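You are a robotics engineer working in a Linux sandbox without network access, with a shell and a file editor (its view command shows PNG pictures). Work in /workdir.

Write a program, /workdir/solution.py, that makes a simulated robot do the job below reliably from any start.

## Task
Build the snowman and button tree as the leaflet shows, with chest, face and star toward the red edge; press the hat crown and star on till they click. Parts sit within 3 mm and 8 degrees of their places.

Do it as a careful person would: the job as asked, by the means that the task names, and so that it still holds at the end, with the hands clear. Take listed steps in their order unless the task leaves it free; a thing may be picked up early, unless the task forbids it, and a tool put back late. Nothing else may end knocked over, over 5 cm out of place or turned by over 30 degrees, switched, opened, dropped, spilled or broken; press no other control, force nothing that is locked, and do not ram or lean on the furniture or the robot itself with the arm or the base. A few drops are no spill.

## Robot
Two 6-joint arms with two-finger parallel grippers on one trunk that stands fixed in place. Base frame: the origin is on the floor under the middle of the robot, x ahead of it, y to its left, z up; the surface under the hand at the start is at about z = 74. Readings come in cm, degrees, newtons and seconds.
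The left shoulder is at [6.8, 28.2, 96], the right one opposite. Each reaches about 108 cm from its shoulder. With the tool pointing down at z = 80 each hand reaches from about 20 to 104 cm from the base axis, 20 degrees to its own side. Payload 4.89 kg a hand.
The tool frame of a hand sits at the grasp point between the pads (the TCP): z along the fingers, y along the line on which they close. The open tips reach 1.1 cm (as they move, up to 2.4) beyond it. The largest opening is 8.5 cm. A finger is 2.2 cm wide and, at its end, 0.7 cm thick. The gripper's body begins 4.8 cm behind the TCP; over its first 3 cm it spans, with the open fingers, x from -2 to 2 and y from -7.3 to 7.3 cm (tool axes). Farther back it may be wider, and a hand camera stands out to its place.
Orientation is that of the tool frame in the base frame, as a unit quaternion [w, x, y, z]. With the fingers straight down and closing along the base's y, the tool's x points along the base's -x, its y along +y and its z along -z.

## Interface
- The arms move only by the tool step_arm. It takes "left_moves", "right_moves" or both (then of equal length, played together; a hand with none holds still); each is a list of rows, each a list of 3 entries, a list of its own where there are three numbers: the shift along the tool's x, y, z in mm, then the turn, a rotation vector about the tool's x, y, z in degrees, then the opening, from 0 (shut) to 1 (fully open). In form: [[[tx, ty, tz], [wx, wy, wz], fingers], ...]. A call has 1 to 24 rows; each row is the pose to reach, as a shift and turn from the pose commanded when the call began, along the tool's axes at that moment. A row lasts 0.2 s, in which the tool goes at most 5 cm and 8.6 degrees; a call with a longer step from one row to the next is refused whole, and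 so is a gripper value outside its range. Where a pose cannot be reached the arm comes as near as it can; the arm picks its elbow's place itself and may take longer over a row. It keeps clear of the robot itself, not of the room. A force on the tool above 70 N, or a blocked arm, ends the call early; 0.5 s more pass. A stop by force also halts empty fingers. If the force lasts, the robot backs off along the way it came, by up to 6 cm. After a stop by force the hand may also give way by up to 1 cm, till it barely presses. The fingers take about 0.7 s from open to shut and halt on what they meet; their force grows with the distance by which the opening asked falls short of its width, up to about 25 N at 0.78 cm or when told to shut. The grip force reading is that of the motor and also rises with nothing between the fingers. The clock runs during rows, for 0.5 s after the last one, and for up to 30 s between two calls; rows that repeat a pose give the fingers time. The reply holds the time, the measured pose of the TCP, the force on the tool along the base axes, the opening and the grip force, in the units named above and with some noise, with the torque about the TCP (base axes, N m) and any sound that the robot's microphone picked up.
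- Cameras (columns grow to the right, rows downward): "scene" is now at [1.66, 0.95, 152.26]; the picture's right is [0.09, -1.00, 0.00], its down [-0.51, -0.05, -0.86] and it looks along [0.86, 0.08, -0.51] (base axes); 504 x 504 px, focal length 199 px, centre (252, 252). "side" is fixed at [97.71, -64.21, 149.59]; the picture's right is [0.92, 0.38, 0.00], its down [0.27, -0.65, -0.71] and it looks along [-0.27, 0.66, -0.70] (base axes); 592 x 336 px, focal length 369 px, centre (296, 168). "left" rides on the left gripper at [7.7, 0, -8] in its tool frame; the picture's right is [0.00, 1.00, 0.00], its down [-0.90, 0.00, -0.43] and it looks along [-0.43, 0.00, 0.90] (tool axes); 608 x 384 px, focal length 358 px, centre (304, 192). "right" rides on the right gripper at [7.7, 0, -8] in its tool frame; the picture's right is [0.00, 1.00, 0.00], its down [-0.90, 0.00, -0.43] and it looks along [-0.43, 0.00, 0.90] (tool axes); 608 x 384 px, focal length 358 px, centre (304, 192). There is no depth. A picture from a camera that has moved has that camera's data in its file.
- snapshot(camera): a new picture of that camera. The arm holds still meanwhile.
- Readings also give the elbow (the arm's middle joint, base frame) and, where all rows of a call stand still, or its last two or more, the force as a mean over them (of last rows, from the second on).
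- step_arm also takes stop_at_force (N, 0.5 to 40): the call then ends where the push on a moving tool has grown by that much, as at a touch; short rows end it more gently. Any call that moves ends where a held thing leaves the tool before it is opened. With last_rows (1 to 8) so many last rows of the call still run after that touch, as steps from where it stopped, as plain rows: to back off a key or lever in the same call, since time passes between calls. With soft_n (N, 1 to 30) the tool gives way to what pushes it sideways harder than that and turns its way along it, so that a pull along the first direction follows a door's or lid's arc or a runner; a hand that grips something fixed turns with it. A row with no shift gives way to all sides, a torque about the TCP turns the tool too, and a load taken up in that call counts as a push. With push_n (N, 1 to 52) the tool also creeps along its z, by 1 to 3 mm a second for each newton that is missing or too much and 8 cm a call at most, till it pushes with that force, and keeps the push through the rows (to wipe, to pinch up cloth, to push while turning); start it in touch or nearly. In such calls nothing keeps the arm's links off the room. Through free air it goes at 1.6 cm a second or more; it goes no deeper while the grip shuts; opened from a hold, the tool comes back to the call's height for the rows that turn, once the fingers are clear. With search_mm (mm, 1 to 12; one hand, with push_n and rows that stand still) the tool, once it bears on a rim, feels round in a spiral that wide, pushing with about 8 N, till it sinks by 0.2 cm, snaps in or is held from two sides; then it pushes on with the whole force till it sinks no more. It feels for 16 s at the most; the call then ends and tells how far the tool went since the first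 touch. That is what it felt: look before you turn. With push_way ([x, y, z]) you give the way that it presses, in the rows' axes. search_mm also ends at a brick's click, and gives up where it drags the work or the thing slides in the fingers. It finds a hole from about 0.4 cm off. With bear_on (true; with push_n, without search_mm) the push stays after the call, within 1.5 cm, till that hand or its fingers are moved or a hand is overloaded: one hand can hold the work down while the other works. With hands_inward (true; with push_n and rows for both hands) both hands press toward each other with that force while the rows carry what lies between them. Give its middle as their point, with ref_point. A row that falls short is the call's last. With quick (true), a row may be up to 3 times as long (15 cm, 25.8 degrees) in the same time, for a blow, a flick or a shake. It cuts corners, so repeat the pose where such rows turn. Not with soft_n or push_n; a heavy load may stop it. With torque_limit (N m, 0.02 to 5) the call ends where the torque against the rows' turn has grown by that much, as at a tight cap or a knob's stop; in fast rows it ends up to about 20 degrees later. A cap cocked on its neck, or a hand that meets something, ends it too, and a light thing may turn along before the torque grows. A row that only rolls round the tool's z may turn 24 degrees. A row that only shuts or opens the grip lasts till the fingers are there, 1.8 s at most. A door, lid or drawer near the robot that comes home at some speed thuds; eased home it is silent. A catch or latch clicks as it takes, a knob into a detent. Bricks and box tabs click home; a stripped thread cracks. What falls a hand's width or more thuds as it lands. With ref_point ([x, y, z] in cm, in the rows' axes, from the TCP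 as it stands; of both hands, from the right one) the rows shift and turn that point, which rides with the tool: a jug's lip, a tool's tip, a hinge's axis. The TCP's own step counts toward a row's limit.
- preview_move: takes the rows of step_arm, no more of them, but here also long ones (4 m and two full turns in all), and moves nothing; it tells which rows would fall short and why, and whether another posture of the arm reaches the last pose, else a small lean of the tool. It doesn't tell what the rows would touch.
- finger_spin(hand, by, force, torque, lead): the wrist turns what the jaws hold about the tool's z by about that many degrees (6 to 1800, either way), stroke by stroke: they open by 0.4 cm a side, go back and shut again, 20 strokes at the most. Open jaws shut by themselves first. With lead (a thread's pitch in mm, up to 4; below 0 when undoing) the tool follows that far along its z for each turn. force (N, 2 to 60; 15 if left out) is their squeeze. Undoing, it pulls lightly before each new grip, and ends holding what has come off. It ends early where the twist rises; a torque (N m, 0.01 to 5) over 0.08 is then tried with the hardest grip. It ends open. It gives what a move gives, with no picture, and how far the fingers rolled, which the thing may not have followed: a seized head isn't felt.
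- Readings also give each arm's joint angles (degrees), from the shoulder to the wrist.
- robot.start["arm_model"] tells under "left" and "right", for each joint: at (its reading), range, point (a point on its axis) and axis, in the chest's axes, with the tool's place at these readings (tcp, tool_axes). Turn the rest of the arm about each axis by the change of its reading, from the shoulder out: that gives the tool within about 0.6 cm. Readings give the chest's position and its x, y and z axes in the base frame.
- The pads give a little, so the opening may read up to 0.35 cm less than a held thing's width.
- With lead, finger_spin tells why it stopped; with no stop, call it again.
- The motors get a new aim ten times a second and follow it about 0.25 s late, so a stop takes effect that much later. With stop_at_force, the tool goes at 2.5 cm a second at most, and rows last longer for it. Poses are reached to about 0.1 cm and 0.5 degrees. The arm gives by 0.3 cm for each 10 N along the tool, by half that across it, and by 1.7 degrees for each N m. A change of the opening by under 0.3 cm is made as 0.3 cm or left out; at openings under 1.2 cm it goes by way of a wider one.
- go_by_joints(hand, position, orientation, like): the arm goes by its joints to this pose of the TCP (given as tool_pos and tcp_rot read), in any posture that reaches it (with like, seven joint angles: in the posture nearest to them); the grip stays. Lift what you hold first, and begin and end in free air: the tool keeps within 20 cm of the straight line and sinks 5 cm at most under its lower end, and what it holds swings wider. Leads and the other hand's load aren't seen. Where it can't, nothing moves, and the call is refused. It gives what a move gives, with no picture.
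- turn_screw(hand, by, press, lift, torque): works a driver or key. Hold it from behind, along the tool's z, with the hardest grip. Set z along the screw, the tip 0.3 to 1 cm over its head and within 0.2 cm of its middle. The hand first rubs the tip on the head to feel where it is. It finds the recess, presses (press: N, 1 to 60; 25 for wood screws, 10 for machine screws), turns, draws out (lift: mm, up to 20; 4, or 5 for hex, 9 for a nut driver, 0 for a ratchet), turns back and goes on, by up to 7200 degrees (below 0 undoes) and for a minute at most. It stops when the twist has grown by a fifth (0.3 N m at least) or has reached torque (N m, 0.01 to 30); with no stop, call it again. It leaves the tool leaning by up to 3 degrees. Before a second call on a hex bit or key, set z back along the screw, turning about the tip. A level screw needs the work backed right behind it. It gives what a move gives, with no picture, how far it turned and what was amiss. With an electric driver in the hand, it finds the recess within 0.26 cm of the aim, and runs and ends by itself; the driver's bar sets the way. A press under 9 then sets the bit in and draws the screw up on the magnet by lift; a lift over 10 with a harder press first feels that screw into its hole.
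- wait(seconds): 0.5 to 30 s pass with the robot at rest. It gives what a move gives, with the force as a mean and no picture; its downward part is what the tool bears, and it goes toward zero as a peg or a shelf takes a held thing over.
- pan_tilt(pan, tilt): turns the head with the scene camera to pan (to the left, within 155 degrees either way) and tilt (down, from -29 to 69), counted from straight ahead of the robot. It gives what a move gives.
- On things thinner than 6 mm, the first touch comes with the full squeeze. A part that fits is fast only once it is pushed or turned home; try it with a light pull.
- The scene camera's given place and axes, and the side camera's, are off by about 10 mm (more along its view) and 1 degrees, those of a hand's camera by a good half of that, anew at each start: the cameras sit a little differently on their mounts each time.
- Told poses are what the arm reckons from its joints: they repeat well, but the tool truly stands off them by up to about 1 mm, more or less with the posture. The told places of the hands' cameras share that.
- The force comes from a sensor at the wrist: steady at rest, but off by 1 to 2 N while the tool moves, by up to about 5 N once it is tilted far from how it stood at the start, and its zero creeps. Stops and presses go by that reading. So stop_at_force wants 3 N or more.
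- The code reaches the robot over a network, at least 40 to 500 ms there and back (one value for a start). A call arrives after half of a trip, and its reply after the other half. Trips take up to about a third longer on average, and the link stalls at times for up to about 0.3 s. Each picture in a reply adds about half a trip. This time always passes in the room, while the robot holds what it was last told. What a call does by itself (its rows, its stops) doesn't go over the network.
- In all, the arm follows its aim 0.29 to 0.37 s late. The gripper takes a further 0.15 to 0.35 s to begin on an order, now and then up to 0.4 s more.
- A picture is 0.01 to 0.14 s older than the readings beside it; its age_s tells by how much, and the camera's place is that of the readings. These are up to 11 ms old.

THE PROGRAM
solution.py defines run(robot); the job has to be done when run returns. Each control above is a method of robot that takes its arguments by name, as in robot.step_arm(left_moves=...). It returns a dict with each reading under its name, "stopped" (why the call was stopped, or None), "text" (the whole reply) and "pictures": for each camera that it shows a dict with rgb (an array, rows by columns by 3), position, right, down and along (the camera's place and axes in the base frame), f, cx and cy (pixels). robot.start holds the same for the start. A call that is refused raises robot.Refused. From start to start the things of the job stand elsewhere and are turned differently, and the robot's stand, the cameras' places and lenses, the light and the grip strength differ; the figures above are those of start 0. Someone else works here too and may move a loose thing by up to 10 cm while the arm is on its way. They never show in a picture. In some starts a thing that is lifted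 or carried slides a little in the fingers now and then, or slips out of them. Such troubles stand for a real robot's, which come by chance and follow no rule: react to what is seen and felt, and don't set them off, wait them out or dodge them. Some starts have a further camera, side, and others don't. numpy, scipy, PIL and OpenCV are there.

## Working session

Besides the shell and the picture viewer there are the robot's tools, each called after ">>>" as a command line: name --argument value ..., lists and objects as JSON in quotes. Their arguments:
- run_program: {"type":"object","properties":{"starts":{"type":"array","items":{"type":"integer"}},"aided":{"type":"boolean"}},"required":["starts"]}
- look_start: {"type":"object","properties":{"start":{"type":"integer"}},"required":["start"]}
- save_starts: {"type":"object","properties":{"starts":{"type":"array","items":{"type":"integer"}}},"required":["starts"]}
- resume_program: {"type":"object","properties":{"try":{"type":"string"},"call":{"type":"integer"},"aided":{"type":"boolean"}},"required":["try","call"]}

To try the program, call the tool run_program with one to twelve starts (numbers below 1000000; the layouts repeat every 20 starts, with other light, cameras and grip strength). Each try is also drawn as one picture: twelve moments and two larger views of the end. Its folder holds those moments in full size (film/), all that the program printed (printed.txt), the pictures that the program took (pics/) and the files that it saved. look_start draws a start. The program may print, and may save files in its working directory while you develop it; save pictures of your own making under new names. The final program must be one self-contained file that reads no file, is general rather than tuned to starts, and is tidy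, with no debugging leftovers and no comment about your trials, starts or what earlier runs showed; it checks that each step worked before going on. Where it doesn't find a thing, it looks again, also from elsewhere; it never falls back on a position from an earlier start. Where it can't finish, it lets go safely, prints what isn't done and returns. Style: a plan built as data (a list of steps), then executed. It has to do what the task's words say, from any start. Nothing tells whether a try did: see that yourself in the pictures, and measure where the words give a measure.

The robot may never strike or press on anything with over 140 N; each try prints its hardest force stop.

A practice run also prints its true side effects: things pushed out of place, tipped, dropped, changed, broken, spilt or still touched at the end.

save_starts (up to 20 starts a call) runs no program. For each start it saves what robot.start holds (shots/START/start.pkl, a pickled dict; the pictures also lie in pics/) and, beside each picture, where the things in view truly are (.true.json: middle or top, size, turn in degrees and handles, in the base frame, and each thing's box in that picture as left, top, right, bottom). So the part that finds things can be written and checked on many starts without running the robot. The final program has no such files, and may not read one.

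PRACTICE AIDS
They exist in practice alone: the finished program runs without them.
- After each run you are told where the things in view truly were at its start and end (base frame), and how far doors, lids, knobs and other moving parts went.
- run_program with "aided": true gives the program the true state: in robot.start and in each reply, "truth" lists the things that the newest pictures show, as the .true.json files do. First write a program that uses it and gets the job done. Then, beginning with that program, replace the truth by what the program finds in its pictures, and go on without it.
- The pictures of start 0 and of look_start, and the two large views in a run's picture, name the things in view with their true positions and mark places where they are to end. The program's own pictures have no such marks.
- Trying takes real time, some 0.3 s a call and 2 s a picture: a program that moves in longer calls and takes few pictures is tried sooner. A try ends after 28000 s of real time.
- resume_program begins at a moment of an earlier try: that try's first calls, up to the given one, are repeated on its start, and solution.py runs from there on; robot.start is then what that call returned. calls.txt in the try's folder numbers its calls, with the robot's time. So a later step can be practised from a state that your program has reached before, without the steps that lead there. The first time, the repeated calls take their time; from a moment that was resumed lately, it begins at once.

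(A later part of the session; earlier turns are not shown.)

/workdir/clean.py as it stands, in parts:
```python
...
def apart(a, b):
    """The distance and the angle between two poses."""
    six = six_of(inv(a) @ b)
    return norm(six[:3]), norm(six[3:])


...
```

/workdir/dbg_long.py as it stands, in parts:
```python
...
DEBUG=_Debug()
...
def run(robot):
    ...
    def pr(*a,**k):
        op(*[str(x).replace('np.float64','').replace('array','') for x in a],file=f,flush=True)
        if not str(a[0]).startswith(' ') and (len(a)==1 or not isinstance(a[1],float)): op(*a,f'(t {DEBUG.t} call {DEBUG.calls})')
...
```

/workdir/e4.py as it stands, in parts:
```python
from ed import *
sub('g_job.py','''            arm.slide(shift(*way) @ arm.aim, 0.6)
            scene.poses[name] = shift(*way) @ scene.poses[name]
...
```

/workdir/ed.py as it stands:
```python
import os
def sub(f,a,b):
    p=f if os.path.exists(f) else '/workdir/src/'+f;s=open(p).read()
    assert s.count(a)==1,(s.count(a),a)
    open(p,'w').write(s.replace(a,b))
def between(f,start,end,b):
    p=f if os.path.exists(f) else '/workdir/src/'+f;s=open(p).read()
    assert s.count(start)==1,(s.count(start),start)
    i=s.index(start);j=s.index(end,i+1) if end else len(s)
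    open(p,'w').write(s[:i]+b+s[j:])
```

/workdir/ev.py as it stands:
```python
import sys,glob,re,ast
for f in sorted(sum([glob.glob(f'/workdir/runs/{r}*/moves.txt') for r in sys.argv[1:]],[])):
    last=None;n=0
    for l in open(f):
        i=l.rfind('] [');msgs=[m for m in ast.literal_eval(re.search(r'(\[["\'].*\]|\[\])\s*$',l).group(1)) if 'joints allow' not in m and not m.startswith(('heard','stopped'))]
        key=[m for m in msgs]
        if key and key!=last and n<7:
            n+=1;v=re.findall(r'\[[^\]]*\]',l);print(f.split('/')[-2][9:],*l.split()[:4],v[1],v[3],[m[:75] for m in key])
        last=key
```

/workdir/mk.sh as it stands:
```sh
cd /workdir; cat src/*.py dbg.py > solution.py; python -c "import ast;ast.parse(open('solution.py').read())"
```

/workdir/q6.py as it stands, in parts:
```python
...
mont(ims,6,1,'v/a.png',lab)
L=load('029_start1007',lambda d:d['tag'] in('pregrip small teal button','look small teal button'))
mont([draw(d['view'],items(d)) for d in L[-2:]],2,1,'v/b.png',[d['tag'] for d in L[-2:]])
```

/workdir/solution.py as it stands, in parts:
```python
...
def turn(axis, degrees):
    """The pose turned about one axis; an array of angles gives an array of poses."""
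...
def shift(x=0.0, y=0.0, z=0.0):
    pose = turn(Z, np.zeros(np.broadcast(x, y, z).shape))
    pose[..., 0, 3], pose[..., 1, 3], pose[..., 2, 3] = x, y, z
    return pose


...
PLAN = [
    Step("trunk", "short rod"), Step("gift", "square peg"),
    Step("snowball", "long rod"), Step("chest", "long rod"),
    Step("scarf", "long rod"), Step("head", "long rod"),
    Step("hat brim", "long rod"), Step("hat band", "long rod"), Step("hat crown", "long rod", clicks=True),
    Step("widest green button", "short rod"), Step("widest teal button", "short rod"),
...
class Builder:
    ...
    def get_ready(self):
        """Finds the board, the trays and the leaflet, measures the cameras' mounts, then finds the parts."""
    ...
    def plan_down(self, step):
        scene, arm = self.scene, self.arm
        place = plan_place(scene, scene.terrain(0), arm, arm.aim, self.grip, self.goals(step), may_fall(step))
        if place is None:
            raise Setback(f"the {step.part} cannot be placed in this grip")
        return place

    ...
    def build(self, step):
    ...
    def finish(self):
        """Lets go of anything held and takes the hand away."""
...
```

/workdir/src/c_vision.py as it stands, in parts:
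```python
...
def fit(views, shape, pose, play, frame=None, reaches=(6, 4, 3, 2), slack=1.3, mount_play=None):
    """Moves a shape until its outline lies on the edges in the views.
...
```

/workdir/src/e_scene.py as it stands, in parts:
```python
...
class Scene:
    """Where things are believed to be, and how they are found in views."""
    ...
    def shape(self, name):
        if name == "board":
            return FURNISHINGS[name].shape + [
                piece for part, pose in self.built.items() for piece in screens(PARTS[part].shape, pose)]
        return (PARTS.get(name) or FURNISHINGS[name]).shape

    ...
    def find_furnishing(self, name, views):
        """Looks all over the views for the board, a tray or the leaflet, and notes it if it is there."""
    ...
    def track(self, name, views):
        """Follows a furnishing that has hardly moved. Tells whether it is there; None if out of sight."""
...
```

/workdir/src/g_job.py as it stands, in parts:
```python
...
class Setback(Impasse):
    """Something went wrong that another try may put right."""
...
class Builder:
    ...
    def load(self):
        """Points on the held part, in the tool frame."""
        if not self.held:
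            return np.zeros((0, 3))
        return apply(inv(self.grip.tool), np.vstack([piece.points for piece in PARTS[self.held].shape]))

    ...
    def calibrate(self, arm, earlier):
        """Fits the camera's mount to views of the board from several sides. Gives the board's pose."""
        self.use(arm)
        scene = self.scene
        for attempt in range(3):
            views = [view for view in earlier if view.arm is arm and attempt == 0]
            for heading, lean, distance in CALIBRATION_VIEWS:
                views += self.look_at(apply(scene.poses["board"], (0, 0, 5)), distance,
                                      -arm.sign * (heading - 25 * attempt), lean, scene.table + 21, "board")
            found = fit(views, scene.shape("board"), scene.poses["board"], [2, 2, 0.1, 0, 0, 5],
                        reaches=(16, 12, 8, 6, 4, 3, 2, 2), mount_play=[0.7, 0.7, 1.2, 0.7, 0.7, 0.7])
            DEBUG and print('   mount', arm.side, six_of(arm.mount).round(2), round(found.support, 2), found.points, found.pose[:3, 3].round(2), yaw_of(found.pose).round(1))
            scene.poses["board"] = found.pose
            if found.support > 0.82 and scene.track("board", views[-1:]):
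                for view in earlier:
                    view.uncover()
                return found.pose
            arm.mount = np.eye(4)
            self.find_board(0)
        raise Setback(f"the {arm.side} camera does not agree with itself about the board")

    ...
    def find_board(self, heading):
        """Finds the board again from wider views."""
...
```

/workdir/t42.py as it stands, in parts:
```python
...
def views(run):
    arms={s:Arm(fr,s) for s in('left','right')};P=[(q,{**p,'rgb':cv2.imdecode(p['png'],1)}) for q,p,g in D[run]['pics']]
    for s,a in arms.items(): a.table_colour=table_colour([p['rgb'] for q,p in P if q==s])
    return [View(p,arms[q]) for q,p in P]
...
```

```bash
cd /workdir; cat > e5.py <<'E'
from ed import *
sub('g_job.py','''            scene.poses["board"] = found.pose
            if found.support > 0.82 and scene.track("board", views[-1:]):
''','''            newest = fit(views[-1:], scene.shape("board"), found.pose, [0] * 6, reaches=(3,), slack=2)
            DEBUG and print('   newest', round(newest.support, 2), newest.points)
            if found.support > 0.82 and newest.support > 0.6:
''')
sub('g_job.py','''            self.find_board(0)
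        raise Setback(f"the {arm.side} camera''','''            scene.find_furnishing("board", views[-1:])
        raise Setback(f"the {arm.side} camera''')
E
python e5.py; cat > q9.py <<'E'
from rv import *
for r in sorted(glob.glob('runs/02[67]_start*'))+['runs/030_start1007']:
    r=r.split('/')[1];L=load(r,lambda d:d['tag']=='board' or d['tag']=='look trunk' or d['tag']=='look small teal button' and r[:3]=='030')
    B=[d for d in L if d['tag']!='board'][0]['poses']['board'];out=[]
    for side in('left','right'):
        d=[d for d in L if d['tag']=='board' and d['side']==side][-1]
        f=fit([d['view']],BOARD,B,[.1,.1,.1,0,0,.1],reaches=(3,2));g=fit([d['view']],BOARD,f.pose,[0]*6,reaches=(3,),slack=2)
        s=Scene(74.);d['view'].arm.mount=np.eye(4);s.find_furnishing('board',[d['view']])
        out.append((round(g.support,2),g.points,'board' in s.poses and np.round(apart(s.poses['board'],B),1).tolist()))
    print(r,str(out).replace('np.float64',''))
E
python q9.py
```

```text
026_start800 [((1.0), 338, [0.2, 0.1]), ((1.0), 326, [0.2, 0.4])]
026_start803 [((0.99), 335, [0.5, 0.4]), ((0.99), 331, [0.8, 0.2])]
026_start804 [((1.0), 340, [0.6, 0.4]), ((0.98), 328, [0.4, 0.3])]
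026_start805 [((1.0), 327, [0.4, 0.7]), ((1.0), 342, [0.6, 0.6])]
026_start806 [((0.99), 334, [0.6, 0.3]), ((0.99), 315, [0.2, 0.1])]
026_start807 [((1.0), 336, [0.5, 0.1]), ((1.0), 346, [0.4, 0.5])]
026_start809 [((1.0), 311, [0.7, 0.5]), ((1.0), 331, [0.7, 0.5])]
026_start810 [((1.0), 323, [0.7, 0.3]), ((1.0), 324, [0.6, 0.0])]
026_start811 [((1.0), 355, [0.5, 0.2]), ((1.0), 335, [0.3, 0.2])]
026_start812 [((1.0), 319, [0.6, 0.1]), ((1.0), 323, [0.6, 0.4])]
026_start814 [((0.99), 330, [0.3, 0.1]), ((0.99), 320, [0.6, 0.4])]
026_start819 [((1.0), 317, [0.1, 0.2]), ((0.99), 342, [0.1, 0.1])]
027_start900 [((1.0), 345, [0.3, 0.4]), ((0.99), 329, [0.4, 0.2])]
027_start902 [((0.99), 338, [0.4, 0.1]), ((0.99), 349, [0.3, 0.2])]
027_start903 [((1.0), 333, [0.5, 0.2]), ((0.99), 331, [0.9, 0.4])]
027_start906 [((0.99), 335, [0.3, 0.4]), ((1.0), 328, [0.5, 0.5])]
027_start908 [((1.0), 340, [0.5, 0.0]), ((0.99), 336, [0.8, 0.4])]
027_start910 [((1.0), 318, [0.9, 0.1]), ((1.0), 334, [0.5, 0.5])]
027_start912 [((0.99), 329, [0.3, 0.2]), ((0.99), 331, [0.3, 0.2])]
027_start913 [((1.0), 320, [0.7, 0.2]), ((0.99), 313, [0.6, 0.1])]
027_start915 [((0.99), 320, [0.1, 0.4]), ((0.99), 345, [0.2, 0.9])]
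027_start917 [((0.99), 314, [1.0, 0.5]), ((0.99), 319, [0.2, 0.6])]
027_start918 [((1.0), 345, [0.2, 0.3]), ((1.0), 326, [0.2, 0.1])]
027_start919 [((0.99), 312, [0.7, 0.0]), ((1.0), 339, [1.0, 0.0])]
030_start1007 [((0.23), 364, [3.3, 0.6]), ((1.0), 342, [0.5, 0.0])]
```

```bash
cd /workdir; cat > x_board.py <<'E'

def run(robot):
    b=Builder(robot);b.get_ready();rng=np.random.default_rng(int(abs(b.scene.poses['board'][0,3])*10));done=set()
    def jolt(key):
        if key in WHEN and key not in done:
            done.add(key);a=rng.uniform(0,360);d=rng.uniform(3,9);P=b.scene.poses['board']
            b.scene.poses['board']=shift(d*np.cos(np.radians(a)),d*np.sin(np.radians(a)))@P@turn(Z,rng.uniform(-15,15))
            print(f'JOLT {key} {d:.0f} cm');return True
    WHEN={('before','trunk'),('after','gift'),('after','snowball'),('verify','chest'),('before','scarf'),('after','head'),('after','hat brim')}
    aim,verify=b.aim_at,b.verify
    def aim_at(step):
        jolt(('before',step.part));place=aim(step)
        return b.plan_down(step) if jolt(('after',step.part)) else place
    def ver(step):
        jolt(('verify',step.part));verify(step)
    b.aim_at,b.verify=aim_at,ver
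    try:
        for step in PLAN[:7]:
            print(step.part, DEBUG.t);b.build(step)
    except Impasse as e: print('STOP',str(e),'.')
    b.finish()
E
cat src/*.py x_board.py dbg.py > solution.py
```

```text
(no output)
```

>>> run_program --starts '[1007,1011]'

```text
start 1007: the program ran to its end; ended at 219 s after 113 calls; force stops 0; side effects: none; picture: runs/031_start1007/film.png
truly, at the start (base frame, cm): snow board middle [66.6, 2.1, 82.6], turned -91.0 degrees; large snowball middle [59.4, 30.3, 76.7], turned -96.0 degrees; snowman chest middle [68.5, 29.3, 76.3], turned -96.0 degrees; scarf ring middle [51.1, 39.8, 75.0], turned -96.0 degrees; snowman head middle [48.7, 22.9, 76.0], turned -96.0 degrees; hat brim middle [58.5, 21.9, 74.9], turned -96.0 degrees; hat band middle [71.2, 37.0, 74.9], turned 172.0 degrees; tree trunk middle [59.5, -15.7, 75.6], turned -90.0 degrees; widest green tree button middle [59.5, -24.2, 75.0], turned -90.0 degrees; widest teal tree button middle [50.3, -15.7, 75.0], turned -90.0 degrees; large green tree button middle [84.8, -13.7, 74.5], turned -34.0 degrees; large teal tree button middle [50.3, -32.7, 75.0], turned -90.0 degrees; medium green tree button middle [68.1, -26.7, 75.0], turned 92.0 degrees; medium teal tree button middle [59.5, -32.7, 75.0], turned -90.0 degrees; small green tree button middle [50.3, -24.2, 75.0], turned -90.0 degrees; small teal tree button middle [68.3, 19.1, 75.0], turned 25.0 degrees
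truly, at the end (base frame, cm): snow board middle [67.8, 4.8, 82.6], turned -86.0 degrees; large snowball middle [59.4, 30.3, 76.7], turned -96.0 degrees; snowman chest middle [68.5, 29.3, 76.3], turned -96.0 degrees; scarf ring middle [51.1, 39.8, 75.0], turned -96.0 degrees; snowman head middle [48.7, 22.9, 76.0], turned -96.0 degrees; hat brim middle [58.5, 21.9, 74.9], turned -96.0 degrees; hat band middle [71.2, 37.0, 74.9], turned 172.0 degrees; tree trunk middle [69.3, -0.6, 77.1], turned -91.0 degrees; widest green tree button middle [59.5, -24.2, 75.0], turned -90.0 degrees; widest teal tree button middle [50.3, -15.7, 75.0], turned -90.0 degrees; large green tree button middle [84.8, -13.7, 74.5], turned -34.0 degrees; large teal tree button middle [50.3, -32.7, 75.0], turned -90.0 degrees; medium green tree button middle [68.1, -26.7, 75.0], turned 92.0 degrees; medium teal tree button middle [59.5, -32.7, 75.0], turned -90.0 degrees; small green tree button middle [50.3, -24.2, 75.0], turned -90.0 degrees; small teal tree button middle [68.3, 19.1, 75.0], turned 25.0 degrees
JOLT ('before', 'trunk') 5 cm (t 117.4 call 52)
JOLT ('after', 'gift') 5 cm (t 163.5 call 77)
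gift: the gift does not sit as it should; trying again (t 185.6 call 89)
gift: no grip reaches the gift; trying again (t 198.0 call 95)
gift: no grip reaches the gift; trying again (t 199.6 call 97)
gift: no grip reaches the gift; trying again (t 201.3 call 99)
gift: no grip reaches the gift; trying again (t 203.1 call 101)
gift: no grip reaches the gift; trying again (t 204.8 call 103)
gift: no grip reaches the gift; trying again (t 206.6 call 105)
gift: no grip reaches the gift; trying again (t 208.3 call 107)
gift: no grip reaches the gift; trying again (t 210.0 call 109)
gift: no grip reaches the gift; trying again (t 211.7 call 111)
STOP the gift is not in its place . (t 211.7 call 111)

start 1011: the program ran to its end; ended at 1139 s after 418 calls; force stops 1, the hardest at 70 N; side effects: none; picture: runs/031_start1011/film.png
truly, at the start (base frame, cm): snow board middle [72.9, 3.9, 82.6], turned -161.0 degrees; large snowball middle [69.2, 30.1, 76.7], turned -87.0 degrees; snowman chest middle [79.8, 30.5, 76.3], turned -87.0 degrees; scarf ring middle [59.6, 38.1, 75.0], turned -87.0 degrees; snowman head middle [59.9, 21.1, 76.0], turned -87.0 degrees; hat brim middle [69.7, 21.6, 74.9], turned -87.0 degrees; hat band middle [78.0, 39.1, 74.9], turned -87.0 degrees; tree trunk middle [69.5, -15.7, 75.6], turned -90.0 degrees; widest green tree button middle [69.5, -24.2, 75.0], turned -90.0 degrees; widest teal tree button middle [60.3, -15.7, 75.0], turned -90.0 degrees; large green tree button middle [92.5, -15.0, 74.5], turned 82.0 degrees; large teal tree button middle [60.3, -32.7, 75.0], turned -90.0 degrees; medium green tree button middle [81.0, -14.0, 75.0], turned 126.0 degrees; medium teal tree button middle [69.5, -32.7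, 75.0], turned -90.0 degrees; small green tree button middle [60.3, -24.2, 75.0], turned -90.0 degrees; small teal tree button middle [80.1, 20.1, 75.0], turned 147.0 degrees
truly, at the end (base frame, cm): snow board middle [73.4, 3.5, 82.6], turned -157.0 degrees; large snowball middle [71.1, 4.1, 78.6], turned -149.0 degrees; snowman chest middle [79.8, 30.5, 76.3], turned -87.0 degrees; scarf ring middle [59.6, 38.1, 75.0], turned -87.0 degrees; snowman head middle [59.9, 21.1, 76.0], turned -87.0 degrees; hat brim middle [69.7, 21.6, 74.9], turned -87.0 degrees; hat band middle [78.0, 39.1, 74.9], turned -87.0 degrees; tree trunk middle [68.7, 0.2, 77.1], turned -108.0 degrees; widest green tree button middle [69.5, -24.2, 75.0], turned -90.0 degrees; widest teal tree button middle [60.3, -15.7, 75.0], turned -90.0 degrees; large green tree button middle [92.5, -15.0, 74.5], turned 82.0 degrees; large teal tree button middle [60.3, -32.7, 75.0], turned -90.0 degrees; medium green tree button middle [81.0, -14.0, 75.0], turned 126.0 degrees; medium teal tree button middle [69.5, -32.7, 75.0], turned -90.0 degrees; small green tree button middle [60.3, -24.2, 75.0], turned -90.0 degrees; tiny present middle [77.9, 9.8, 77.2], turned 29.0 degrees
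JOLT ('before', 'trunk') 8 cm (t 142.5 call 52)
JOLT ('after', 'gift') 7 cm (t 195.4 call 77)
JOLT ('after', 'snowball') 9 cm (t 231.4 call 96)
snowball: the snowball does not sit as it should; trying again (t 257.9 call 108)
snowball: the right arm stopped in row 17 (right hand): the force on the tool passed its limit at 70 N (the readings are from after the stop); trying again (t 838.3 call 315)
STOP the snowball is nowhere to be seen . (t 1130.4 call 417)
```

```bash
cd /workdir; sh mk.sh; python ev.py 031 | cut -c1-200
```

```text
1011 313 835.5 right 17 [73.73, -0.9, 87.88] [18.6, 50.6, 0.0, 54.3, 96.9, 80.7, 47.8] ['stops so far: 1, the hardest at 70 N']
```

```bash
cd /workdir; awk '/^gift [0-9]/,/^snowball [0-9]/' runs/031_start1011/dbg.txt | cut -c1-150; echo; awk '/mount/,/no grip/' runs/031_start1007/dbg.txt | cut -c1-150 | head -48
```

```text
gift 168.9
   sight gift 0.83 [68.87 38.59 74.44] 3.2 0.0 [ 0.01 -0.09  0.  ]
   take gift left cost 0.1 heading 3.0 lean 33.0 2.6 4.2
   pregrip 0.92 183 [0.01 0.01 0.02]
   at False [0.06 0.01 0.01]
   gap 2.59 [-1.1  1.3  0.3]
   in hand gift ((0.88), 155, ([-0.  ,  0.02,  0.  , -0.  ,  0.  , -0.  ])) ((0.88), 155, ([-0.  ,  0.02,  0.  , -0.  ,  0.  , -0.  ]))
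   track board 1.0 311 [-0.04 -0.05 -0.17]
   in hand gift ((0.89), 155, ([ 0.01,  0.  , -0.  ,  0.  ,  0.  ,  0.  ])) ((0.89), 155, ([ 0.01,  0.  , -0.  ,  0.  ,  0.  ,  0.  ]))
   track board 0.99 211 [ 0.   -0.01  0.02]
JOLT ('after', 'gift') 7 cm
   place gift heading -245.0 lean 33.0 short 0 cost 0.0
   down False left 0.06 of 1.3 [0.16 0.59 0.4 ] lag [0.   0.04]
   track board 0.25 356 [0.23 0.28 2.33]
   verify gift 0.62 94 [-0.02 -0.09 -0.02  0.    0.   -0.18]
snowball 208.3

   mount left [-0.77 -0.38 -0.64 -0.19 -0.53 -0.43] 0.98 2590 [66.64  2.06 73.93] -90.9
   newest 1.0 327
   mount right [ 0.12  0.15 -0.21 -0.55 -0.35  0.02] 0.99 2496 [66.52  2.03 73.97] -91.0
   newest 1.0 344
   track board 0.99 2227 [-0.04  0.07 -0.13]
   track blue tray 0.99 455 [-0.25 -1.1   0.02]
   track tan tray 0.93 506 [ 0.51 -0.29 -0.  ]
   track leaflet 0.83 208 [-0.44  1.29  0.24]
trunk 83.3
   sight trunk 0.92 [ 59.47 -15.79  74.45] 0.0 0.0 [-0.1   0.07  0.  ]
   take trunk right cost 0.1 heading -210.0 lean 33.0 2.22 3.8200000000000003
   pregrip 0.97 56 [-0.03  0.03 -0.  ]
   at False [ 0.02 -0.    0.08]
   gap 2.2 [-0.2 -1.2 -0.5]
JOLT ('before', 'trunk') 5 cm
   in hand trunk ((1.0), 41, ([ 0.08, -0.  ,  0.  , -0.  , -0.  , -0.  ])) ((1.0), 41, ([ 0.08, -0.  ,  0.  , -0.  , -0.  , -0.  ]))
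   track board 0.36 250 [-0.15  0.81 -0.28]
   in hand trunk ((0.98), 41, ([-0.01, -0.  ,  0.  , -0.  ,  0.  , -0.  ])) ((0.98), 41, ([-0.01, -0.  ,  0.  , -0.  ,  0.  , -0.  ]))
   track board 0.58 230 [ 0.53  0.83 -0.19]
    board [((0.15), (0.49), 295), ((0.3), (0.99), 247), ((0.09), (0.48), 228)]
   track board 0.99 247 [ 0. -0. -0.]
   in hand trunk ((1.0), 41, ([-0.,  0.,  0.,  0.,  0.,  0.])) ((1.0), 41, ([-0.,  0.,  0.,  0.,  0.,  0.]))
   track board 1.0 169 [ 0.   -0.03 -0.16]
   tip 1.0 9 [-0.03 -0.01]
   place trunk heading -221.0 lean 33.0 short 0 cost 0.1
   down False left 0.03 of 12.4 [-0.11  0.43  0.7 ] lag [-0.08  0.03]
   track board 0.97 384 [-0.06 -0.    0.03]
   verify trunk 0.93 33 [-0.01 -0.02 -0.08  0.    0.   -0.  ]
gift 140.9
   sight gift 0.89 [60.38 38.78 74.45] 83.8 0.0 [0.06 0.02 0.  ]
   take gift left cost 0.1 heading -96.0 lean 33.0 2.6 4.2
   pregrip 0.9 176 [ 0.02 -0.06 -0.  ]
   at False [ 0.   -0.03 -0.03]
   gap 2.58 [-1.2  0.7  2.1]
   in hand gift ((0.83), 143, ([ 0.  ,  0.02,  0.  ,  0.  , -0.  , -0.  ])) ((0.83), 143, ([ 0.  ,  0.02,  0.  ,  0.  , -0.  , -0.  ]))
   track board 0.99 334 [0.03 0.12 0.16]
   in hand gift ((0.82), 144, ([ 0.01, -0.  ,  0.  ,  0.  , -0.  , -0.  ])) ((0.83), 143, ([ 0.01, -0.  ,  0.  ,  0.  , -0.  , -0.  ]))
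   track board 1.0 233 [0.01 0.04 0.04]
JOLT ('after', 'gift') 5 cm
   place gift heading -189.0 lean 33.0 short 0 cost 0.1
   down False left 0.01 of 1.3 [ 0.47 -0.43  1.  ] lag [-0.03  0.03]
   track board 0.33 364 [ 0.   -0.38 -1.09]
   verify gift 0.17 92 [-0.01  0.    0.17  0.    0.   -0.39]
   track board 0.28 351 [ 0.02 -0.23 -1.2 ]
   verify gift 0.21 90 [ 0.    0.04 -0.56  0.    0.    2.99]
   track board 0.29 310 [-0.35 -0.15 -1.08]
   verify gift 0.19 91 [ 0.   -0.02 -0.09  0.    0.   -1.17]
gift: the gift does not sit as it should; trying again
```

```bash
cd /workdir && wc -l src/*.py && cat src/g_job.py
```

```text
   77 src/a_geo.py
  209 src/b_things.py
  279 src/c_vision.py
  124 src/d_arm.py
  191 src/e_scene.py
  222 src/f_plan.py
  582 src/g_job.py
 1684 total

# ---------------------------------------------------------------- the job

Step = namedtuple("Step", "part post clicks", defaults=[False])
PLAN = [
    Step("trunk", "short rod"), Step("gift", "square peg"),
    Step("snowball", "long rod"), Step("chest", "long rod"),
    Step("scarf", "long rod"), Step("head", "long rod"),
    Step("hat brim", "long rod"), Step("hat band", "long rod"), Step("hat crown", "long rod", clicks=True),
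    Step("widest green button", "short rod"), Step("widest teal button", "short rod"),
    Step("large green button", "short rod"), Step("large teal button", "short rod"),
    Step("medium green button", "short rod"), Step("medium teal button", "short rod"),
    Step("small green button", "short rod"), Step("small teal button", "short rod"),
    Step("star", "short rod", clicks=True),
]
TABLE_HEIGHT = 74.0
# How often the hands may set out for a part within one step.
PATIENCE = 24
# Where the hands look to get an overview: x, and y toward the hand's own side.
OVERVIEW = [(72, 12), (88, 24), (72, 32), (53, 27), (56, 0)]
FAR_END = (92, 26)
CLOSER_LOOKS = [(48, 12), (50, 38), (68, 40), (68, 14), (86, 8), (86, 38), (100, 20)]
# Views of the board that show how a camera sits on its hand: heading toward the own side, lean, distance.
CALIBRATION_VIEWS = [(0, -12, 34), (70, 20, 29), (110, -5, 33), (150, 35, 29)]


class Impasse(Exception):
    """The job cannot go on."""


class Setback(Impasse):
    """Something went wrong that another try may put right."""


class Slip(Setback):
    """The held part has left the fingers."""


def seat_of(step):
    """Where a part belongs, in the board's frame."""
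    below = [other for other in PLAN[:PLAN.index(step)] if other.post == step.post]
    post = POSTS[step.post]
    return shift(post.x, post.y, BOARD_TOP + sum(PARTS[other.part].height for other in below))


def may_fall(step):
    return 0.0 if step.clicks else 0.4 if step.post == "square peg" else 3.0


def heading_of(tool):
    """Where the hand's body leans to."""
    return yaw_of(tool @ turn(Z, 90)) - 90 + 180 * (tool[2, 0] < 0)


class Builder:
    def __init__(self, robot):
        self.robot = robot
        self.arms = [Arm(robot, "right"), Arm(robot, "left")]
        self.scene = Scene(TABLE_HEIGHT)
        self.held, self.grip = None, None
        self.spoilt, self.patience = [], 0

    # ------------------------------------------------------------ moving and looking

    def load(self):
        """Points on the held part, in the tool frame."""
        if not self.held:
            return np.zeros((0, 3))
        return apply(inv(self.grip.tool), np.vstack([piece.points for piece in PARTS[self.held].shape]))

    def lost_grip(self, stopped):
        return bool(self.held) and (self.arm.gap < 0.6 * self.grip.width or "left the tool" in (stopped or ""))

    def check(self, stopped):
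        """Raises a setback if the held part is gone or the move was stopped."""
        DEBUG and stopped and print('   stopped:', stopped[:90], self.arm.pose[:3, 3], self.arm.force, self.arm.gap)
        self.check_grip(stopped)
        if stopped:
            raise Setback(f"the {self.arm.side} arm {stopped.split(';')[0]}")

    def check_grip(self, stopped):
        """Raises a setback if the held part is gone. It is then first looked for right below the hand."""
        if self.lost_grip(stopped):
            name, self.held = self.held, None
            pose = self.arm.pose @ inv(self.grip.tool)
            self.scene.poses[name] = shift(z=self.scene.ground(pose[:3, 3]) - pose[2, 3]) @ pose
            self.arm.open_to(self.grip.width + 1.2)
            raise Slip(f"the {name} slipped out of the fingers")

    def use(self, arm):
        if arm is not self.arm:
            self.travel(parking(self.arm))
            self.arm = arm

    def path_to(self, goal, low=False):
        gap = self.grip.width if self.held else self.arm.opening
        return plan_path(self.scene, self.arm, goal, gap, self.load(), low)

    def travel(self, goal, low=False):
        path = self.path_to(goal, low)
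        if path is None:
            raise Setback(f"the {self.arm.side} arm has no free way")
        self.go_along(path)

    def go_along(self, path):
        start, stopped = self.arm.aim, self.arm.follow(path)
        if stopped and not self.lost_grip(stopped):
            DEBUG and print('   blocked at', self.arm.pose[:3, 3], self.arm.joints(self.arm.pose).round())
            self.retrace([start] + path)
        self.arm.true_up()
        self.check(stopped)

    def retrace(self, path):
        """Backs off along a path on which the arm was stopped, and keeps it farther from the wall if that was near."""
        arm = self.arm
        arm.blocked_at.append(arm.pose)
        leftmost = arm.links(arm.joints(arm.pose))[1][1, 3] + LINK_RADIUS
        if leftmost > self.scene.left_bound - 3:
            self.scene.left_bound = leftmost - 3
        reached = np.argmin([distance + angle / 2 for distance, angle in (apart(arm.pose, pose) for pose in path)])
        for pose in path[max(reached - 2, 0):reached][::-1]:
            arm.slide(pose)
        if len(arm.blocked_at) > 3:
            raise Impasse(f"the {arm.side} arm keeps being stopped")

    def rise(self, height):
        self.check(self.arm.slide(shift(z=height) @ self.arm.aim))

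    def snap(self, tag=""):
        view = View(self.robot.snapshot(camera=self.arm.side)["pictures"][self.arm.side], self.arm)
        DEBUG and DEBUG.snap(tag, view, self)
        return view

    def look_at(self, target, distance, heading, lean, level=0.0, tag=""):
        """A list with one view of the target, empty if the hand can get none."""
        if not self.held:
            self.arm.opening = FULL_GAP
        tool = plan_view(self.scene, self.arm, np.array(target, float), distance, heading, lean, level, self.load())
        path = tool is not None and self.path_to(tool)
        if not path:
            return []
        self.go_along(path)
        return [self.snap(tag)]

    def look_over(self, spots, distance, heading, lean):
        """Views of spots of the table on the side of the hand in use."""
        side, table = -self.arm.sign, self.scene.table
        level = 0 if "leaflet" in self.scene.poses else table + 30
        return [view for x, y in spots
                for view in self.look_at((x, y * side, table), distance, heading * side, lean, level, "survey")]

    # ------------------------------------------------------------ finding things

    def get_ready(self):
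        """Finds the board, the trays and the leaflet, measures the cameras' mounts, then finds the parts."""
        scene, views = self.scene, []
        for self.arm in self.arms:
            self.rise(max(scene.table + 32 - self.arm.aim[2, 3], 0.5))
        for arm in self.arms:
            self.use(arm)
            overview = self.look_over(OVERVIEW, 42, 0, 15)
            arm.table_colour = table_colour([view.raw for view in overview])
            for view in overview:
                view.develop()
            views += overview + self.look_over([FAR_END], 50, 160, 35)
        for name in FURNISHINGS:
            scene.find_furnishing(name, views)
        for arm in self.arms[::-1]:
            if len(scene.poses) < len(FURNISHINGS):
                self.use(arm)
                views += self.look_over(CLOSER_LOOKS[:5], 42, 90, 20)
                for name in [name for name in FURNISHINGS if name not in scene.poses]:
                    scene.find_furnishing(name, views)
        if "board" not in scene.poses:
            raise Setback("the board is nowhere to be seen")
        if "blue tray" in scene.poses:
            scene.left_bound = max(scene.poses["blue tray"][1, 3] + TRAY_TO_BOUND, LEFT_BOUND)
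        boards = [self.calibrate(arm, views) for arm in sorted(self.arms, key=lambda arm: arm is not self.arm)]
        scene.table = np.mean([pose[2, 3] for pose in boards])
        scene.poses["board"] = boards[-1]
        for name, pose in scene.poses.items():
            pose[2, 3] = scene.table
            scene.track(name, views)
        scene.find_parts(list(PARTS), views)

    def calibrate(self, arm, earlier):
        """Fits the camera's mount to views of the board from several sides. Gives the board's pose."""
        self.use(arm)
        scene = self.scene
        for attempt in range(3):
            views = [view for view in earlier if view.arm is arm and attempt == 0]
            for heading, lean, distance in CALIBRATION_VIEWS:
                views += self.look_at(apply(scene.poses["board"], (0, 0, 5)), distance,
                                      -arm.sign * (heading - 25 * attempt), lean, scene.table + 21, "board")
            found = fit(views, scene.shape("board"), scene.poses["board"], [2, 2, 0.1, 0, 0, 5],
                        reaches=(16, 12, 8, 6, 4, 3, 2, 2), mount_play=[0.7, 0.7, 1.2, 0.7, 0.7, 0.7])
            DEBUG and print('   mount', arm.side, six_of(arm.mount).round(2), round(found.support, 2), found.points, found.pose[:3, 3].round(2), yaw_of(found.pose).round(1))
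            newest = fit(views[-1:], scene.shape("board"), found.pose, [0] * 6, reaches=(3,), slack=2)
            DEBUG and print('   newest', round(newest.support, 2), newest.points)
            if found.support > 0.82 and newest.support > 0.6:
                for view in earlier:
                    view.uncover()
                return found.pose
            arm.mount = np.eye(4)
            scene.find_furnishing("board", views[-1:])
        raise Setback(f"the {arm.side} camera does not agree with itself about the board")

    def search(self, name):
        """Looks for a part near where it was missed, then all over the table, and renews what else shows."""
        scene = self.scene
        near = (scene.missed[name] or [self.arm.pose[:3, 3]])[-1]
        sides = sorted(self.arms, key=lambda arm: near[1] * arm.sign - 8 * (arm is self.arm))
        rounds = [(sides[0], [(near[0], -near[1] * sides[0].sign)], 38, 120, 25)]
        rounds += [(arm, OVERVIEW, 42, 0, 15) for arm in sides]
        rounds += [(arm, [spot], 32, 100, 20) for arm in sides for spot in CLOSER_LOOKS]
        for arm, *how in rounds:
            self.use(arm)
            views = self.look_over(*how)
            for other in FURNISHINGS:
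                if views and other != "leaflet" and scene.track(other, views) is False:
                    scene.find_furnishing(other, views)
            if name in scene.find_parts([part for part in PARTS if part not in scene.built], views):
                return
        raise Impasse(f"the {name} is nowhere to be seen")

    def inspect(self, name, heading):
        """Measures a loose part from close by. Tells whether it lay where it was believed to be."""
        scene = self.scene
        centre, best, found = middle_of(name, scene.poses[name]), 0.55, None
        for turned, lean in ((0, 33), (60, 12)):
            for view in self.look_at(centre, 19, heading + turned, lean, tag="look " + name):
                sure, pose = scene.sight(name, view, centre, 2.5, view.free)
                unmoved = scene.settle(name, [view], scene.poses[name])
                if sureness(unmoved) > sure + 0.1:
                    DEBUG and print('   unmoved', round(sure, 2))
                    sure, pose = sureness(unmoved), unmoved.pose
                DEBUG and print('   sight', name, round(sure, 2), pose[:3, 3].round(2), yaw_of(pose).round(1), tilt_of(pose).round(1), (middle_of(name, pose) - centre).round(2))
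                if sure > best:
                    best, found = sure, scene.face_front(name, [view], pose)
            if best > 0.7:
                break
        if found is None:
            scene.forget(name)
            return False
        scene.poses[name] = found
        return norm(middle_of(name, found) - centre) < 1.2

    # ------------------------------------------------------------ taking and putting

    def goals(self, step):
        yaws = np.arange(0, 360, PARTS[step.part].period or 10)
        return self.scene.poses["board"] @ seat_of(step) @ turn(Z, yaws)

    def picks(self, name):
        picks = plan_picks(self.scene, self.arms, name, self.scene.poses[name], self.spoilt)
        return sorted((pick._replace(cost=pick.cost + 0.4 * (pick.arm is not self.arm)) for pick in picks),
                      key=lambda pick: pick.cost)

    def choose(self, name, goals, fall, aside_only):
        picks = self.picks(name)
        direct = plan_transfer(self.scene, name, picks if aside_only else firm(picks), goals, fall)
        return direct or picks and plan_staging(self.scene, self.arms, name, picks, goals, fall)

    def fetch(self, name, goals, fall, aside_only=False):
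        """Ends with the part in a grip that can bring it to one of the goals."""
        scene, dragged = self.scene, False
        while self.patience > 0:
            self.patience -= 1
            if name not in scene.poses:
                self.search(name)
            way = self.choose(name, goals, fall, aside_only)
            if way:
                self.use(way.pick.arm)
            if not self.inspect(name, heading_of(way.pick.tool if way else self.arm.aim)):
                continue
            way = self.choose(name, goals, fall, aside_only)
            if (not way or way.pick.cramped) and not dragged and self.drag(name):
                dragged = True
            elif not way:
                if aside_only:
                    raise Setback(f"the {name} cannot be moved aside")
                self.make_room(name)
            elif way.pick.arm is not self.arm:
                self.use(way.pick.arm)
            else:
                self.take(name, way.pick)
                if way.stages is None:
                    return
                self.put_down(way.stages)
        raise Impasse(f"the {name} could not be taken")

    def drag(self, name):
        """Drags a flat part away from what keeps the fingers from it. Tells whether there was a way."""
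        arm, scene = self.arm, self.scene
        plan = plan_drag(scene, arm, name)
        if plan is None:
            return False
        tool, way = plan
        DEBUG and print('   drag', name, way, heading_of(tool))
        arm.opening = 0
        self.travel(shift(z=2) @ tool)
        if arm.slide(shift(z=-0.4) @ tool, 0.3, stop_at_force=3):
            arm.rest_at(shift(z=-0.1) @ arm.aim)
            start = arm.aim
            arm.slide(shift(*way) @ start, 0.3, stop_at_force=8)
            scene.poses[name] = shift(*(arm.aim - start)[:2, 3]) @ scene.poses[name]
        self.rise(4)
        return True

    def make_room(self, name):
        """Moves aside a loose part that keeps the fingers from this one."""
        scene, rated = self.scene, []
        for other in [other for other in PARTS if other in scene.poses and other != name]:
            distance = norm(scene.poses[other][:2, 3] - scene.poses[name][:2, 3])
            if distance < 9 and self.picks(other):
                pose = scene.poses.pop(other)
                rated.append((distance + 10 * (not self.picks(name)), other))
                scene.poses[other] = pose
        if not rated:
            raise Setback(f"no grip reaches the {name}")
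        _, other = min(rated)
        DEBUG and print('   make room', rated)
        self.fetch(other, aside(scene, other, scene.poses[other]), 0.3, aside_only=True)
        self.put_down(aside(scene, other, self.arm.pose @ inv(self.grip.tool)))

    def take(self, name, pick):
        arm, scene = self.arm, self.scene
        DEBUG and print('   take', name, arm.side, 'cost', round(pick.cost, 1), 'heading', heading_of(pick.tool).round(), 'lean', np.degrees(np.arcsin(pick.tool[2, 0])).round(), pick.grip.width, pick.opening)
        arm.opening = pick.opening
        self.travel(shift(z=PARTS[name].height + 1.2) @ pick.tool)
        seen = scene.settle(name, [self.snap("pregrip " + name)], scene.poses[name])
        DEBUG and print('   pregrip', round(seen.support, 2), seen.points, (seen.pose - scene.poses[name])[:3, 3])
        if seen.points > 8 and (seen.support < 0.48 or norm((seen.pose - scene.poses[name])[:2, 3]) > 0.4):
            self.rise(4)
            raise Setback(f"the {name} is no longer under the fingers")
        self.spoilt.append(pick.tool)
        touched = arm.slide(pick.tool, 0.5, stop_at_force=6)
        if apart(arm.pose, pick.tool)[0] > 0.35:
            DEBUG and print('   off', touched, (arm.pose - pick.tool)[:3, 3])
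            self.rise(6)
            raise Setback(f"the fingers did not get down to the {name}")
        DEBUG and print('   at', bool(touched), (arm.pose - pick.tool)[:3, 3])
        if touched:
            self.rise(0.2)
        arm.open_to(0)
        if abs(arm.gap - pick.grip.width) > 0.3:
            width = arm.gap
            arm.open_to(pick.opening)
            self.rise(6)
            raise Setback(f"the fingers shut to {width:.1f} cm instead of on the {name}")
        in_hand = inv(arm.pose) @ scene.poses.pop(name)
        in_hand[1, 3] -= apply(in_hand, apply(pick.grip.tool, (0, 0, 0)))[1]
        self.held, self.grip = name, pick.grip._replace(tool=inv(in_hand))
        DEBUG and print('   gap', arm.gap, arm.force)

    def let_go(self, name):
        """Opens the fingers and lifts them clear of the part."""
        self.held = None
        self.check(self.arm.open_to(self.grip.width + 1.2))
        self.rise(PARTS[name].height + 1.5)

    def put_down(self, stages):
        """Sets the held part down in one of these resting poses."""
        scene, arm = self.scene, self.arm
        place = plan_place(scene, scene.terrain(0), arm, arm.aim, self.grip, stages, 1.0)
        if place is None:
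            raise Setback(f"there is no place to put the {self.held} down")
        DEBUG and print('   put down', place.part[:3, 3].round(1), yaw_of(place.part).round(), tilt_of(place.part).round(), place.short)
        self.travel(shift(z=3) @ place.tool, low=True)
        self.check_grip(arm.slide(shift(z=0.03) @ place.tool, 0.4, stop_at_force=4))
        scene.poses[self.held] = place.part
        self.let_go(self.held)

    def measure_grip(self, view):
        """Finds how the held part sits in the fingers."""
        name = self.held
        believed = view.tool @ inv(self.grip.tool)
        frame = shift(*middle_of(name, believed)) @ turn(Z, heading_of(view.tool))
        shape, twist = PARTS[name].shape + PARTS[name].details, 4 * (PARTS[name].period == 360)
        found = fit([view], shape, believed, [0.3, 0.2, 0, 0, 0, twist], frame, (10, 6, 4, 4), 2.5)
        slid = fit([view], shape, believed, [0.8, 0.1, 0, 0, 0, twist], frame, (26, 16, 10, 6, 4, 4), 2.5)
        DEBUG and print('   in hand', name, *[(round(f.support, 2), f.points, six_of(inv(frame) @ f.pose @ inv(believed) @ frame).round(2)) for f in (found, slid)])
        if slid.support > found.support + 0.08:
            found = slid
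        if found.support > 0.55:
            self.grip = self.grip._replace(tool=inv(found.pose) @ view.tool)
        covered = np.zeros(view.free.shape, np.uint8)
        for piece in PARTS[name].shape:
            fill(covered, view.project(apply(view.tool @ inv(self.grip.tool), piece.points)), 1)
        view.free &= cv2.dilate(covered, np.ones((11, 11), np.uint8)) == 0

    def plan_down(self, step):
        scene, arm = self.scene, self.arm
        place = plan_place(scene, scene.terrain(0), arm, arm.aim, self.grip, self.goals(step), may_fall(step))
        if place is None:
            raise Setback(f"the {step.part} cannot be placed in this grip")
        return place

    def aim_at(self, step):
        """Measures the held part and its post in one picture, and plans the way down."""
        scene, arm, post = self.scene, self.arm, POSTS[step.post]
        level = scene.table + TRAVEL_LEVEL
        for _ in range(3):
            tool = self.plan_down(step).tool
            backward = turn(Z, heading_of(tool))[:3, 0]
            hovers = [raised(shift(*distance * backward) @ tool, level) for distance in (5, 4, 0)]
            self.travel(next((hover for hover in hovers if np.isfinite(arm.strain(hover))), hovers[-1]))
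            view = self.snap("hover " + step.part)
            self.measure_grip(view)
            before = scene.poses["board"]
            if not scene.track("board", [view]):
                self.find_board(heading_of(tool))
            if apart(before, scene.poses["board"])[0] < 1:
                break
        else:
            raise Setback("the board does not stay where it was seen")
        if step.post == "square peg":
            self.travel(shift(z=post.top) @ self.plan_down(step).tool)
            view = self.snap("low " + step.part)
            self.measure_grip(view)
            scene.track("board", [view])
        else:
            tip = scene.poses["board"] @ shift(*post)
            found = fit([view], ROD_TIP, tip, [0.1, 0.1, 0, 0, 0, 0], reaches=(3, 2, 2))
            DEBUG and print('   tip', round(found.support, 2), found.points, turn(Z, -heading_of(tool))[:2, :2] @ (found.pose - tip)[:2, 3])
            if found.support > 0.7 and found.points >= 6:
                scene.poses["board"] = found.pose @ inv(shift(*post))
        return self.plan_down(step)

    def find_board(self, heading):
        """Finds the board again from wider views."""
        scene = self.scene
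        for attempt in range(4):
            views = self.look_at(apply(scene.poses["board"], (0, 0, 4)), 36 + 4 * attempt, heading + 50 * attempt, 20,
                                 scene.table + TRAVEL_LEVEL, "reboard")
            for view in views:
                if self.held:
                    self.measure_grip(view)
                if not scene.track("board", views):
                    scene.find_furnishing("board", views)
                if scene.track("board", views):
                    return
        raise Setback("the board is not where it was")

    def lower(self, tool, depth, near):
        """Lowers the held part over its post toward this tool pose, giving way where it catches.

        Gives the pose as corrected by that, and how far above it the hand ended.
        """
        arm = self.arm
        above = shift(z=depth + 1.2) @ tool
        self.travel(above)
        self.check(arm.rest_at(above))
        calm = arm.force
        DEBUG and (lag := ((arm.aim - arm.pose) @ inv(self.grip.tool))[:2, 3]) is None
        for force in (7, 7, 10, 10, 13):
            stopped = arm.slide(shift(z=0.05) @ tool, 0.5, stop_at_force=force)
            self.check_grip(stopped)
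            left = arm.pose[2, 3] - tool[2, 3]
            DEBUG and print('   down', bool(stopped), 'left', round(left, 2), 'of', round(depth, 2), turn(Z, -heading_of(tool))[:3, :3] @ (arm.force - calm), 'lag', turn(Z, -heading_of(tool))[:2, :2] @ lag)
            if not stopped or left < near or arm.clicked:
                break
            arm.rest_at(shift(z=left - 0.2) @ tool)
            push = (arm.force - calm)[:2]
            DEBUG and print('   feel', turn(Z, -heading_of(tool))[:3, :3] @ (arm.force - calm))
            tool = shift(*(0.07 * push / max(norm(push), 1))) @ tool
            arm.slide(shift(z=left + 0.5) @ tool)
        return tool, left

    def fit_on(self, step):
        """Puts the held part on its post and lets go. A part that slips there may still drop into place."""
        arm, scene = self.arm, self.scene
        place = self.aim_at(step)
        depth = scene.table + POSTS[step.post].top - place.part[2, 3] - place.short
        DEBUG and print('   place', step.part, 'heading', heading_of(place.tool).round(), 'lean', np.degrees(np.arcsin(place.tool[2, 0])).round(), 'short', round(place.short, 2), 'cost', round(place.cost, 1))
        try:
            self.bring_home(step, place.tool, depth)
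        except Slip:
            if step.clicks and not arm.clicked:
                raise
            print(f"The {step.part} slipped out of the fingers over its post.")
            del scene.poses[step.part]
        scene.built[step.part] = inv(scene.poses["board"]) @ place.part
        self.let_go(step.part)

    def bring_home(self, step, tool, depth):
        """Moves the held part down its post, and presses it on if it clicks."""
        arm, near = self.arm, 0.55 if step.clicks else 0.35
        arm.clicked = False
        tool, left = self.lower(tool, depth, near)
        if left > max(near, depth - 2) and not arm.clicked:
            DEBUG and self.snap("stuck " + step.part)
            self.check(arm.slide(shift(z=depth + 1.2) @ tool))
            raise Setback(f"the {step.part} stuck {left:.1f} cm above its place")
        if step.clicks:
            self.press(step, shift(z=max(left - 0.2, 0)) @ tool)

    def press(self, step, tool):
        """Presses the held part down, harder each time, until it clicks."""
        arm = self.arm
        for force in (12, 20, 28, 38):
            if arm.clicked:
                break
            stopped = arm.slide(shift(z=-force / 30 - 0.1) @ tool, 0.15, stop_at_force=force)
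            DEBUG and print('   press', force, bool(stopped), round(arm.pose[2, 3] - tool[2, 3], 2), arm.force)
            self.check_grip(stopped)
        if not arm.clicked:
            self.check(arm.slide(shift(z=3) @ tool, 0.5, stop_at_force=5))
            raise Setback(f"the {step.part} did not click")
        arm.slide(shift(z=0.05) @ tool)

    def verify(self, step):
        """Looks whether the part sits in its place; if not, it counts as loose again."""
        scene, name, part = self.scene, step.part, PARTS[step.part]
        heading, misplaced = heading_of(self.arm.aim), None
        for turned, lean in ((0, -5), (70, 5), (-70, 20)):
            for view in self.look_at(middle_of(name, scene.pose(name)), 25, heading + turned, lean, scene.table + 21,
                                     "after " + name):
                if scene.track("board", [view]) is False:
                    self.find_board(heading)
                seat = scene.pose(name)
                for yaw in range(0, max(part.period, 1), 20):
                    found = fit([view], part.shape, seat @ turn(Z, yaw), [0.08, 0.08, 0.5, 0, 0, 8 * bool(part.period)],
                                None, (8, 5, 3, 2), 1.6)
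                    *_, high, _, _, twist = six_of(inv(seat) @ found.pose)
                    DEBUG and (yaw == 0 or found.support > 0.7) and print('   verify', name, round(found.support, 2), found.points, six_of(inv(seat) @ found.pose).round(2))
                    if found.support > 0.5 and abs(high) < 0.6 and abs(wrap(twist, part.period or 360)) < 5:
                        return
                    if found.support > (misplaced.support if misplaced else 0.7):
                        misplaced = found
        if step.clicks:
            print(f"The {name} clicked, but the pictures do not confirm how it sits.")
            return
        scene.poses[name] = misplaced.pose if misplaced else scene.pose(name)
        del scene.built[name]
        raise Setback(f"the {name} does not sit as it should")

    def set_aside(self):
        """Frees the hand, if it holds a part."""
        if self.held:
            self.put_down(aside(self.scene, self.held, self.arm.pose @ inv(self.grip.tool)))

    def build(self, step):
        self.spoilt, self.patience, refused = [], PATIENCE, 0
        for _ in range(10):
            try:
                if self.held and (self.held != step.part or refused >= 2):
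                    self.set_aside()
                if step.part not in self.scene.built:
                    if not self.held:
                        refused = 0
                        self.fetch(step.part, self.goals(step), may_fall(step))
                    self.fit_on(step)
                self.verify(step)
                return
            except Setback as setback:
                refused += 1
                print(f"{step.part}: {setback}; trying again")
        raise Setback(f"the {step.part} is not in its place")

    def finish(self):
        """Lets go of anything held and takes the hand away."""
        for action in (self.set_aside, lambda: self.travel(parking(self.arm))):
            try:
                action()
            except Impasse as impasse:
                print("While clearing up:", impasse)


def run(robot):
    builder = Builder(robot)
    try:
        builder.get_ready()
        for step in PLAN:
            DEBUG and print(step.part, DEBUG.t)
            builder.build(step)
        print("The snowman and the tree are built.")
    except Impasse as impasse:
        missing = [step.part for step in PLAN if step.part not in builder.scene.built]
        print(f"Stopped because {impasse}. Not in place: {', '.join(missing)}.")
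    builder.finish()
```

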